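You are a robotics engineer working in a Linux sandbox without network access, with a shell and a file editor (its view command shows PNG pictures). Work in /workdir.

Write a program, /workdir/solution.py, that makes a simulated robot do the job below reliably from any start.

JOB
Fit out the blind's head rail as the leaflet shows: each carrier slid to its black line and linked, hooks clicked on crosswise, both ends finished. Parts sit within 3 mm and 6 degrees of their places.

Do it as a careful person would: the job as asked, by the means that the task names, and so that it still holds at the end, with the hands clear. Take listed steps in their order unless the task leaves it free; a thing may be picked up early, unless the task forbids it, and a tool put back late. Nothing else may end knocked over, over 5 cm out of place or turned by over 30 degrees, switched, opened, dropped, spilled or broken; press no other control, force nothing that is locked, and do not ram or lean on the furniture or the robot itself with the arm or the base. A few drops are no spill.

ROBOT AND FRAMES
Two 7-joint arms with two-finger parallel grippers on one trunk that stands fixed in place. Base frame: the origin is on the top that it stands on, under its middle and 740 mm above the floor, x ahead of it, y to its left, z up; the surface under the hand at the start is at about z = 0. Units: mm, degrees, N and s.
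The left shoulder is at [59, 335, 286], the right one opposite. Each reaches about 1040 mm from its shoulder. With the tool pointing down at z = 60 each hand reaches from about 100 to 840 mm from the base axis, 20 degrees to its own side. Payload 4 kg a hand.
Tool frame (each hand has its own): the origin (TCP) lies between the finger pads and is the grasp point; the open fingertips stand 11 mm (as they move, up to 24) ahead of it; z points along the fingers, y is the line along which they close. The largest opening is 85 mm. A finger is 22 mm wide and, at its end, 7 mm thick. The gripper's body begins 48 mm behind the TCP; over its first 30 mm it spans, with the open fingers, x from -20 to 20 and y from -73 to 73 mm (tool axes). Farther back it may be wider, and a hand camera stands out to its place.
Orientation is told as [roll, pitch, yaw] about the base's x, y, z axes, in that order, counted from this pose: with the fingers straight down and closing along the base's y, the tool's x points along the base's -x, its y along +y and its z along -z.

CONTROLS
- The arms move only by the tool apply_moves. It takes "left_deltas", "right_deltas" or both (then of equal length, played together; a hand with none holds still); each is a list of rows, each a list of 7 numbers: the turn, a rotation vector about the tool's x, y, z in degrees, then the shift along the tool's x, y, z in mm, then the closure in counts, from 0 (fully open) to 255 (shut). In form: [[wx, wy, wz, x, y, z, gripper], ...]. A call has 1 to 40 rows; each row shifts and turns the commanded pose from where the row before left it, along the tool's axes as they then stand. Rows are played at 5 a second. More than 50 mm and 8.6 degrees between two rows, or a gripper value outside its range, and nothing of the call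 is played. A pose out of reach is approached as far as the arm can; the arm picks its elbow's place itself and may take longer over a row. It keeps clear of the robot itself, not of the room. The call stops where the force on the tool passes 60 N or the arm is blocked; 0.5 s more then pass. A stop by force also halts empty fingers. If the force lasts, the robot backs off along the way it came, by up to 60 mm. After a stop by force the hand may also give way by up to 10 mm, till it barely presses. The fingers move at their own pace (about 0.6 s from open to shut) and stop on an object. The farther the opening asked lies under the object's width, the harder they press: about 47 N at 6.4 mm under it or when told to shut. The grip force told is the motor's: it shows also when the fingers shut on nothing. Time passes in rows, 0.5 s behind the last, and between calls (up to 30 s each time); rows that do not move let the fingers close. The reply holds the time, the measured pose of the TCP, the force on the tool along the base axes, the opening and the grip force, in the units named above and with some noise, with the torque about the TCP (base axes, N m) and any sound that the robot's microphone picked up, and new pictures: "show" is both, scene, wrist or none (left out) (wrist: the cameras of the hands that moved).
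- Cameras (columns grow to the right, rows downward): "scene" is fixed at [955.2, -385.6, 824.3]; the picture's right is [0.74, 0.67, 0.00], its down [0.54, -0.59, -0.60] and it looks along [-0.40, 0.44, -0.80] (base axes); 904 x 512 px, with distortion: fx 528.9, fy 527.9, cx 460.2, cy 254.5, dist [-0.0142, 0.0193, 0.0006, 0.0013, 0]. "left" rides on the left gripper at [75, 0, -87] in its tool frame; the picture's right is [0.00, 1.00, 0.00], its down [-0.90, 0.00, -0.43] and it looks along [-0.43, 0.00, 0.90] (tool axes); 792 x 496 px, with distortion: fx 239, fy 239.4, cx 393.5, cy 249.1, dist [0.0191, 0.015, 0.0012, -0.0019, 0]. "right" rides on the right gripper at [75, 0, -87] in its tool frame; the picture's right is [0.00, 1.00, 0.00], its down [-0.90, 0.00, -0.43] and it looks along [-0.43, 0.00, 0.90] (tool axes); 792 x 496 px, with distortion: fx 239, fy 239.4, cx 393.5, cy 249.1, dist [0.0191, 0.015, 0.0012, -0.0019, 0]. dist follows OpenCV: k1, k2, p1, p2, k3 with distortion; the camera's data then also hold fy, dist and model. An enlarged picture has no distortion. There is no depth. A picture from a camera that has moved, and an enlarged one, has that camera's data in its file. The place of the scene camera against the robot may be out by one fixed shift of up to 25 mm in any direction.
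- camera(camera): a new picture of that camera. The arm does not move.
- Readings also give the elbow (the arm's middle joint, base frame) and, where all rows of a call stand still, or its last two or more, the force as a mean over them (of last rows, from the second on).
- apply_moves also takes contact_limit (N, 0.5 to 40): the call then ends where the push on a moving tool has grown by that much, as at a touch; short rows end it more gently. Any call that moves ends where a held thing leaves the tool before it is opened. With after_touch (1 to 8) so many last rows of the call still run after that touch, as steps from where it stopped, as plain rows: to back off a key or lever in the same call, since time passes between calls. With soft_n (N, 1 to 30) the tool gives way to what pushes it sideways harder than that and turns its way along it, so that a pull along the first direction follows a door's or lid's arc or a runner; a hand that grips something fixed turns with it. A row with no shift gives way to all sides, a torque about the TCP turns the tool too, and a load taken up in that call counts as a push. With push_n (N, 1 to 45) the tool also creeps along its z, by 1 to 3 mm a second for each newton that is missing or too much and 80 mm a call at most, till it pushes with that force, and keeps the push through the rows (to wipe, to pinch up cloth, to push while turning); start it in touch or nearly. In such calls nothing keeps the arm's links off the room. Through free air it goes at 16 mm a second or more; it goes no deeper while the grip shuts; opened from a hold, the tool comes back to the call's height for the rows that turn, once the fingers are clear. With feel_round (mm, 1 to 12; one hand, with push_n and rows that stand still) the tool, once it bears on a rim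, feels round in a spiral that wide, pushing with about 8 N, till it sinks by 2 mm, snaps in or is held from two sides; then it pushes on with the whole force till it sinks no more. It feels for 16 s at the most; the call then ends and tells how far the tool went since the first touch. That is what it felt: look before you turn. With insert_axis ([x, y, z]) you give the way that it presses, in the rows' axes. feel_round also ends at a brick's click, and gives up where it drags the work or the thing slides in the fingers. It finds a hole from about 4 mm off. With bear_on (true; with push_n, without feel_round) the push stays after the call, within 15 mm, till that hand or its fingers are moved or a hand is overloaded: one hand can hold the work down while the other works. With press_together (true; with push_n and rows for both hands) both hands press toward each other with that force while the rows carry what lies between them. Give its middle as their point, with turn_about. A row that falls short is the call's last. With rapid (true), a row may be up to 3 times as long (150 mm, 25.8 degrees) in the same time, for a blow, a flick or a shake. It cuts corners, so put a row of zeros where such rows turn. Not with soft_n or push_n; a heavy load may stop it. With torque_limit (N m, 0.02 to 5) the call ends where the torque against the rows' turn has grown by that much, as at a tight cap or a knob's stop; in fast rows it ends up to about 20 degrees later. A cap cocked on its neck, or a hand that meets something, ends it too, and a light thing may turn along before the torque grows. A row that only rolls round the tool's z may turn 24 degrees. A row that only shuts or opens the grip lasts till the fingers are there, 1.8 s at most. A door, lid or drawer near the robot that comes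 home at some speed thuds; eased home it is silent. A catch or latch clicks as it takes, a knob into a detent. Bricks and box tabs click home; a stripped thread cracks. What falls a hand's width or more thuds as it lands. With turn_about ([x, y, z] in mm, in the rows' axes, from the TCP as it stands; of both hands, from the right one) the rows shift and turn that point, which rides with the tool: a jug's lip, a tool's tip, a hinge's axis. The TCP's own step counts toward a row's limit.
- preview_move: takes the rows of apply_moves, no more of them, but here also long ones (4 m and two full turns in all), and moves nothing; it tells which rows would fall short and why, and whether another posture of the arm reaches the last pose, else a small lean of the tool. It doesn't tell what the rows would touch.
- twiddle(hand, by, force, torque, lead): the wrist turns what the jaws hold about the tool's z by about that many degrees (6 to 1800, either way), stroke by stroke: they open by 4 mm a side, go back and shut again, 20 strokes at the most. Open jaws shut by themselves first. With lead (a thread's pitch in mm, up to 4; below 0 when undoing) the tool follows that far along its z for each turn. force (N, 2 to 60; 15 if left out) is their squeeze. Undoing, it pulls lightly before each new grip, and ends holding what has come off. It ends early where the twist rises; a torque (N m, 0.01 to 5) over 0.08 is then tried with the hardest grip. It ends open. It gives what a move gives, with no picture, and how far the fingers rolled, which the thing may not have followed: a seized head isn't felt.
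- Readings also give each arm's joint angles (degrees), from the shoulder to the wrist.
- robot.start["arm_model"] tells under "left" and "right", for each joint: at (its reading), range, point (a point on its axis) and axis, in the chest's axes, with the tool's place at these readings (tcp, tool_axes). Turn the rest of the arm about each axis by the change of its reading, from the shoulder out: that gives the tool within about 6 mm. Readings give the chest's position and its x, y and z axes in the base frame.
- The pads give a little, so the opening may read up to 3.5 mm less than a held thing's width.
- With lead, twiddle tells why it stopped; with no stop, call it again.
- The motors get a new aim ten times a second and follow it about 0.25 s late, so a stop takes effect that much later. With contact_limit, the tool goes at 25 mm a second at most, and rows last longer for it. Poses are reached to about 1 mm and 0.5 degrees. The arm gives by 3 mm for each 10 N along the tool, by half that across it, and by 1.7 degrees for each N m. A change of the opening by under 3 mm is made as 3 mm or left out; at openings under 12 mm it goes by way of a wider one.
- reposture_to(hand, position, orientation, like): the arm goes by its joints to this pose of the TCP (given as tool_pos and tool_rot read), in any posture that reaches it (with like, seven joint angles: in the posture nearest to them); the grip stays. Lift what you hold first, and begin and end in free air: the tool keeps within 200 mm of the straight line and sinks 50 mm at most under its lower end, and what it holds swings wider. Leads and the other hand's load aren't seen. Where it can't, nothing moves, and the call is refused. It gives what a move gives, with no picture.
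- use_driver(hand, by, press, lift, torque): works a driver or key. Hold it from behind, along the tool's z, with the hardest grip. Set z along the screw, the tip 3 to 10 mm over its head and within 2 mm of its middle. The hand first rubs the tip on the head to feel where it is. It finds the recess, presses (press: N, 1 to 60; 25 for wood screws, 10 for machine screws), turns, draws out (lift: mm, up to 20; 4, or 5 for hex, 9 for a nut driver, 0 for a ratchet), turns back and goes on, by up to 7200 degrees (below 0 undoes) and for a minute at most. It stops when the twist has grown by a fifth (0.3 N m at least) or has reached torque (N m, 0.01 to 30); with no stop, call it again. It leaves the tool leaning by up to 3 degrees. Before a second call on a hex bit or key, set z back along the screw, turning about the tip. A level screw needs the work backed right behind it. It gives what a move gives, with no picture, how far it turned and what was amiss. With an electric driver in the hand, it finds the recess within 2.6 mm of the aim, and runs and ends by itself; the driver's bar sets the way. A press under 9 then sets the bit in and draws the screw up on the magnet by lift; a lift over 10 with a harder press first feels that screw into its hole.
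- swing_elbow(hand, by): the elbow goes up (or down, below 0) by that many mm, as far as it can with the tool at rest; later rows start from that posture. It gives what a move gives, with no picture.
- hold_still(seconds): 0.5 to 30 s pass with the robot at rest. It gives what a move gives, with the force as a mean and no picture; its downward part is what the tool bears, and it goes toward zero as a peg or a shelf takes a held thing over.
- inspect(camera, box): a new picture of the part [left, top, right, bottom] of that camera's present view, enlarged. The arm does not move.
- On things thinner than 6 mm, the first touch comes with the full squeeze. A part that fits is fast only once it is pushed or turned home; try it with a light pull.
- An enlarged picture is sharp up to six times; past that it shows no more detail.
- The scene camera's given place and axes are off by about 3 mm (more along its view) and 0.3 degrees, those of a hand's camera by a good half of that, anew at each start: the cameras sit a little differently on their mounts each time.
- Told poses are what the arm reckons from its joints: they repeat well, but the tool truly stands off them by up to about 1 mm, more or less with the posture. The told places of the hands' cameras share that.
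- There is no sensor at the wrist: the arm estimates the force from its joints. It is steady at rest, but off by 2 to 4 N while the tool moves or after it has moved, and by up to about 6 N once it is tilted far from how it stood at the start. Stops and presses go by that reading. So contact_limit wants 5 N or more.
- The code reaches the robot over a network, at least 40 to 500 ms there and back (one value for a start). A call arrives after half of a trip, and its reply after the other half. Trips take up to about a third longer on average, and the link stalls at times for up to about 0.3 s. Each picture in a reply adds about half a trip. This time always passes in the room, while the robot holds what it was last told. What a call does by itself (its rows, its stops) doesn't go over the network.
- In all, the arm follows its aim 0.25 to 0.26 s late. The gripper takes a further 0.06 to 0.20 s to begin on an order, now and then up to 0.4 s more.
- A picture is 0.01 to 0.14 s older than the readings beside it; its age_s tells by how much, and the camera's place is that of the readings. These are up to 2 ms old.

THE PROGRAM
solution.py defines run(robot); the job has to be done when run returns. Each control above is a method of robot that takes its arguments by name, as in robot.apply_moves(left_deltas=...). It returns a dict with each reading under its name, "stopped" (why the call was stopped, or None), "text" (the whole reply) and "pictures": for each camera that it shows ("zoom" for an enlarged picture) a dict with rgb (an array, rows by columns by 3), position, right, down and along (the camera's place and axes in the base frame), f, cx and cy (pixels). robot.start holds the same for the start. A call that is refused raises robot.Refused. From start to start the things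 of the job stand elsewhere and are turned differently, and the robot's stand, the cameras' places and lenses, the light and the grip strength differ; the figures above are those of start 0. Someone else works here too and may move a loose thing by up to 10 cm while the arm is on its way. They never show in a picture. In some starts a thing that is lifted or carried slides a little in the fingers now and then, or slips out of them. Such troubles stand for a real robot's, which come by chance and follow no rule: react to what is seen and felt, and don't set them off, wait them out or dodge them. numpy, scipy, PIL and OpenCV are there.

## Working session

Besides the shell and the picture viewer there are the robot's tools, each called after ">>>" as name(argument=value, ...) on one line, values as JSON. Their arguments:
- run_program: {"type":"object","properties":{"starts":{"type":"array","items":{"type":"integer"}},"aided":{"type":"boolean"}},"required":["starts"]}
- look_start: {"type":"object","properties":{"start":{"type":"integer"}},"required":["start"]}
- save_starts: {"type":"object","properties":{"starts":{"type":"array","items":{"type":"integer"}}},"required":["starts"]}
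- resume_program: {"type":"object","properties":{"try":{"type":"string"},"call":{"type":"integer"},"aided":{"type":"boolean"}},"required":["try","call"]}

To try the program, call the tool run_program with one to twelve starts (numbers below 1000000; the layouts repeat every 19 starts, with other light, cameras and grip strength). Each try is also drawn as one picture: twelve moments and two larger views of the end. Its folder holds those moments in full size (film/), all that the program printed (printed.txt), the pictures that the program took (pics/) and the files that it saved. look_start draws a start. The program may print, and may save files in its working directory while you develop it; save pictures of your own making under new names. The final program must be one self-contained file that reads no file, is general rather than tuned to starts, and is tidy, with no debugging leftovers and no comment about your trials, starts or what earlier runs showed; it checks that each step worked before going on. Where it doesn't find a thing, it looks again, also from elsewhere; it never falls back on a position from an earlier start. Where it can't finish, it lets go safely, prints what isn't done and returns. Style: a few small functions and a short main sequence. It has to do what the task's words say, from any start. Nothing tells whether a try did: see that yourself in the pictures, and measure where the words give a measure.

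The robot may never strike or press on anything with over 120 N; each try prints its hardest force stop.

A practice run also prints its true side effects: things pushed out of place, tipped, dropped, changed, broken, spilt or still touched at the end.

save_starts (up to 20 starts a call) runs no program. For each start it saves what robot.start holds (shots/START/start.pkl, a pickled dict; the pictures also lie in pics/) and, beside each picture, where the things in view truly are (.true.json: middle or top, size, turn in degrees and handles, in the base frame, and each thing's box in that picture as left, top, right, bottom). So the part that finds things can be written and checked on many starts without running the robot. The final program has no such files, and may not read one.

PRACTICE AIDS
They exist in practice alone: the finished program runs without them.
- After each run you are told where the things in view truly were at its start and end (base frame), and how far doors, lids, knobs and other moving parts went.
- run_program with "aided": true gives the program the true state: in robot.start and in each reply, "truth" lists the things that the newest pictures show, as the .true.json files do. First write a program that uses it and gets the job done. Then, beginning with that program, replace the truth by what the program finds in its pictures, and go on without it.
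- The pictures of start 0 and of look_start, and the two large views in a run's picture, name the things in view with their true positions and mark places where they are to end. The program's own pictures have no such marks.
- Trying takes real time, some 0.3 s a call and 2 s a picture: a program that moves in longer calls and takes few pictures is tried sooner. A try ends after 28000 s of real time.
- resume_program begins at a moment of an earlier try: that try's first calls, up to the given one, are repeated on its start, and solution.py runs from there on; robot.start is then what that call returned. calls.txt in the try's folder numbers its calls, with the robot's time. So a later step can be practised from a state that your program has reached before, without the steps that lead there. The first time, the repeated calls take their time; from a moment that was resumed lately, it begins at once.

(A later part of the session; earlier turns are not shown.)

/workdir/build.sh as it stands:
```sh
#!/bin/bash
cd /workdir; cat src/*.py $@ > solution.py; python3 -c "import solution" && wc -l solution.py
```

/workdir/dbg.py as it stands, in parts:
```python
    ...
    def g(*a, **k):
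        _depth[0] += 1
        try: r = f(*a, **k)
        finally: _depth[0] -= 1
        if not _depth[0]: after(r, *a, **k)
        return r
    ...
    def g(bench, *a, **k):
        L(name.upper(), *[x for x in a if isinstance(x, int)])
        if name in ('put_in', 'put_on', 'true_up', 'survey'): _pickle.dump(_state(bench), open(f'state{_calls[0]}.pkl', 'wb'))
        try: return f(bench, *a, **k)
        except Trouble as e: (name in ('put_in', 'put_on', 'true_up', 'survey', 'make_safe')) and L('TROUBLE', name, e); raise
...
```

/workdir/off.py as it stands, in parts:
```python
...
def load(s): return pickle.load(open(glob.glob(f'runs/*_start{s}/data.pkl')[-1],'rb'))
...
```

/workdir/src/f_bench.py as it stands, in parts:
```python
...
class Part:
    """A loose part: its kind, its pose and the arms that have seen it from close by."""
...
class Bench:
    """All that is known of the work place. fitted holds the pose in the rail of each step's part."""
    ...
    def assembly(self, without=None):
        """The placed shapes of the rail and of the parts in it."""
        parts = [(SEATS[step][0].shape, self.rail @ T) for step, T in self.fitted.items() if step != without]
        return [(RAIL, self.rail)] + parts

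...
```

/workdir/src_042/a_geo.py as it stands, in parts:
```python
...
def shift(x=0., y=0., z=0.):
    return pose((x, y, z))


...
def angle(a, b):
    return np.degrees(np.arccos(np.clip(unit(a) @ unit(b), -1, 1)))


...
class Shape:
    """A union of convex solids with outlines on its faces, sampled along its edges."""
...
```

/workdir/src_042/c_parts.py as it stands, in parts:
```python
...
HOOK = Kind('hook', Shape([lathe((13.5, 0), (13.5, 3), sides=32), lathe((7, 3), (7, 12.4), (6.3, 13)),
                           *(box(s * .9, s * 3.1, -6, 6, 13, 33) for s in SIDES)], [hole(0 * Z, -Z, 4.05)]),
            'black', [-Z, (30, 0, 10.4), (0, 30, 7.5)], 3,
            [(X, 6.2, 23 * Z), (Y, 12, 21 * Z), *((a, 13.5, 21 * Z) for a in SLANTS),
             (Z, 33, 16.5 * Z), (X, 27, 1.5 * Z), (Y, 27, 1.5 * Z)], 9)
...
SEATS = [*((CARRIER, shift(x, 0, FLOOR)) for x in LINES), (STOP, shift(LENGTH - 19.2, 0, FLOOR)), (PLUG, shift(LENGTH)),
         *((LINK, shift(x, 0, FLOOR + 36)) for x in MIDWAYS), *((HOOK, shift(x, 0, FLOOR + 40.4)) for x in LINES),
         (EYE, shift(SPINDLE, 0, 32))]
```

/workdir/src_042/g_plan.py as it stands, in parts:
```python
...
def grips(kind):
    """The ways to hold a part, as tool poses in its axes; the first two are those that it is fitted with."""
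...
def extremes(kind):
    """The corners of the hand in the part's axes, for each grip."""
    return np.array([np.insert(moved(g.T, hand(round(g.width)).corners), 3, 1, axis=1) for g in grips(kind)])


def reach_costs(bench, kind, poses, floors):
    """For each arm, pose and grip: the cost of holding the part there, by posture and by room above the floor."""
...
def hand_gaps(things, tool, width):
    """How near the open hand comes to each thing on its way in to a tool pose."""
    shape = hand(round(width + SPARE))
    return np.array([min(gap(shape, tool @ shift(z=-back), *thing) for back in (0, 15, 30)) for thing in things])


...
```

View /tmp/h.png

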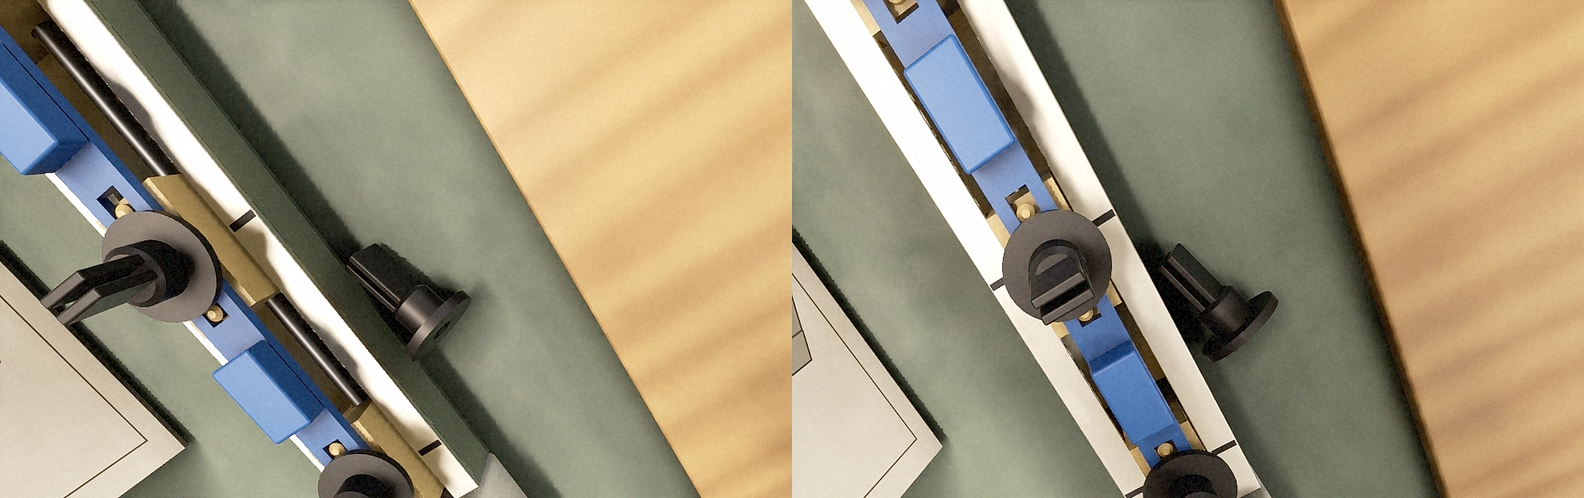

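```bash
cd /workdir && cat res.py; cat > t39.py <<'E'
from tv import *
import time
def b227():
    r=Rb(); r.start=pickle.load(open(f'shots/{227%19}/start.pkl','rb')); b=Bench(r)
    b.rail,b.leaflet,b.table,bs,ls=pickle.load(open('/tmp/b227.pkl','rb')); b.boards=[(Shape(x,step=4),T) for x,T in bs]; b.loose=[Part(KINDS[n],T) for n,T in ls]
    b.fitted={i:T.copy() for i,(k,T) in enumerate(SEATS) if i<15}; return b
if __name__=='__main__':
    b=b227(); p=[p for p in b.loose if p.kind is HOOK][0]; G=grips(HOOK)
    print(collections.Counter(g.width for g in G)); print(p.T[:3,:3])
    c=reach_costs(b,HOOK,p.T[None],np.zeros(1))[:,0]; low=(extremes(HOOK)@p.T[2]).min(1)
    things=b.assembly()+[(s,shift(z=-1)@T) for s,T in b.boards]
    for w in sorted({g.width for g in G}):
        ids=[i for i,g in enumerate(G) if g.width==w]; ok=[i for i in ids if np.isfinite(c[:,i].min())]
        gs=sorted((hand_gaps(things,p.T@G[i].T,w).min().round(1),i) for i in ok)[::-1][:3]
        print(w,len(ids),'feasible',len(ok),'best low',low[ids].max().round(1),[(float(g),round(float(c[:,i].min()),1),round(angle((p.T@G[i].T)[:3,2],-Z))) for g,i in gs])
E
timeout 500 python3 t39.py
```

```text
"""res.py RUN CALL STEP LAST [extra.py]: dev build that restores the state saved at CALL and does actions STEP..LAST (0-6 put_in, 7-12 true_up, 13-22 put_on, 23 plug, 24-29 true_up)"""
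import sys,pickle,base64,zlib,json,os,numpy as np
run,call,step,last=sys.argv[1],int(sys.argv[2]),int(sys.argv[3]),int(sys.argv[4])
d=pickle.load(open(f'runs/{run}/state{call}.pkl','rb'))
for a in d['arms']:
    j=json.load(open(f"runs/{run}/pics/000_{a['side']}.json")); a['lens']={k:j[k] for k in('f','cx','cy')}
blob=base64.b64encode(zlib.compress(pickle.dumps(d))).decode()
open('/tmp/res_state.py','w').write(f'''
import base64 as _b64, zlib as _z
def _restore(robot):
    d = _pickle.loads(_z.decompress(_b64.b64decode("{blob}")))
    K = {{k.name: k for k in (CARRIER, STOP, PLUG, LINK, HOOK, EYE)}}
    arms = []
    for x in d['arms']:
        a = Arm.__new__(Arm); a.__dict__.update(x); a.robot, a.load, a.snapped = robot, None, False; a.lens['rgb'] = np.zeros((496, 792, 3), np.uint8); arms.append(a)
    it = iter(arms); _A = globals()['Arm']; globals()['Arm'] = lambda r, s: next(it)
    b = _Bench(robot); globals()['Arm'] = _A
    b.rail, b.leaflet, b.table, b.fitted, b.setbacks = d['rail'], d['leaflet'], np.float32(d['table']), d['fitted'], d['setbacks']
    b.boards = [(Shape(x, step=4), T) for x, T in d['boards']]; b.loose = [Part(K[k], T) for k, T in d['loose']]; b.busy = b.arms[d['busy']]
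    _B[0] = b; _calls[0] = {call}
    return b
_Bench = Bench
def _run(robot):
    global Bench, persist
    b = _restore(robot); Bench = lambda r: b; b.unsure = {os.environ.get('SURVEY','0')=='1'}
    if 'extra' in globals(): return extra(b)
    _p, n = persist, [-1]
    def persist(bench, action, step, tries):
        n[0] += 1
        return _p(bench, action, step, tries) if {step} <= n[0] <= {last} else True
    _main(robot)
''')
os.system('./build.sh dbg.py /tmp/res_state.py '+' '.join(sys.argv[5:])+'; rm -f log.txt')
Counter({13.5: 1048, 27: 864, 33: 432, 6.2: 160, 12: 144})
[[ 0.05 -0.96 -0.29]
 [-0.18 -0.29  0.94]
 [-0.98  0.   -0.18]]
6.2 160 feasible 0 best low -59.8 []
12 144 feasible 18 best low 7.5 [(-9.8, 2.1, 19), (-9.8, 0.7, 19), (-10.9, 0.6, 11)]
13.5 1048 feasible 0 best low 1.2 []
27 864 feasible 100 best low 11.0 [(-8.4, 0.1, 26), (-8.4, 0.9, 26), (-8.6, 1.7, 4)]
33 432 feasible 42 best low 4.1 [(-1.3, 2.9, 61), (-1.3, 2.7, 61), (-1.3, 0.2, 46)]
```

```bash
cd /workdir && for d in runs/042_start* runs/043_start*; do cmp solution.py $d/solution.py || echo DIFFERS $d; done; ls -d runs/042_start* runs/043_start* | wc -l; python3 -c "import solution; print('imports ok', callable(solution.run))"; grep -c -E "open\(|pickle|truth|log\.txt" solution.py; cat runs/04[23]_start*/printed.txt | sed -E 's/^Part [0-9]+ \([a-z ]+\): //' | cut -c1-50 | sort | uniq -c | sort -rn
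```

```text
10
imports ok True
0
      9 The head rail is fitted out.
      6 the right hand met something.
      6 the left hand met something.
      3 the hook did not come between the fingers.
      3 the carrier is not where it was.
      2 the right hand lost its part.
      2 the left hand lost its part.
      2 the carrier did not come between the fingers.
      2 no carrier was found.
      1 the part is not upright.
      1 the link did not come between the fingers.
      1 the left arm was stopped in row 20 (left hand): th
      1 Not done or not sure: hook (part 16), wand eye (pa
```

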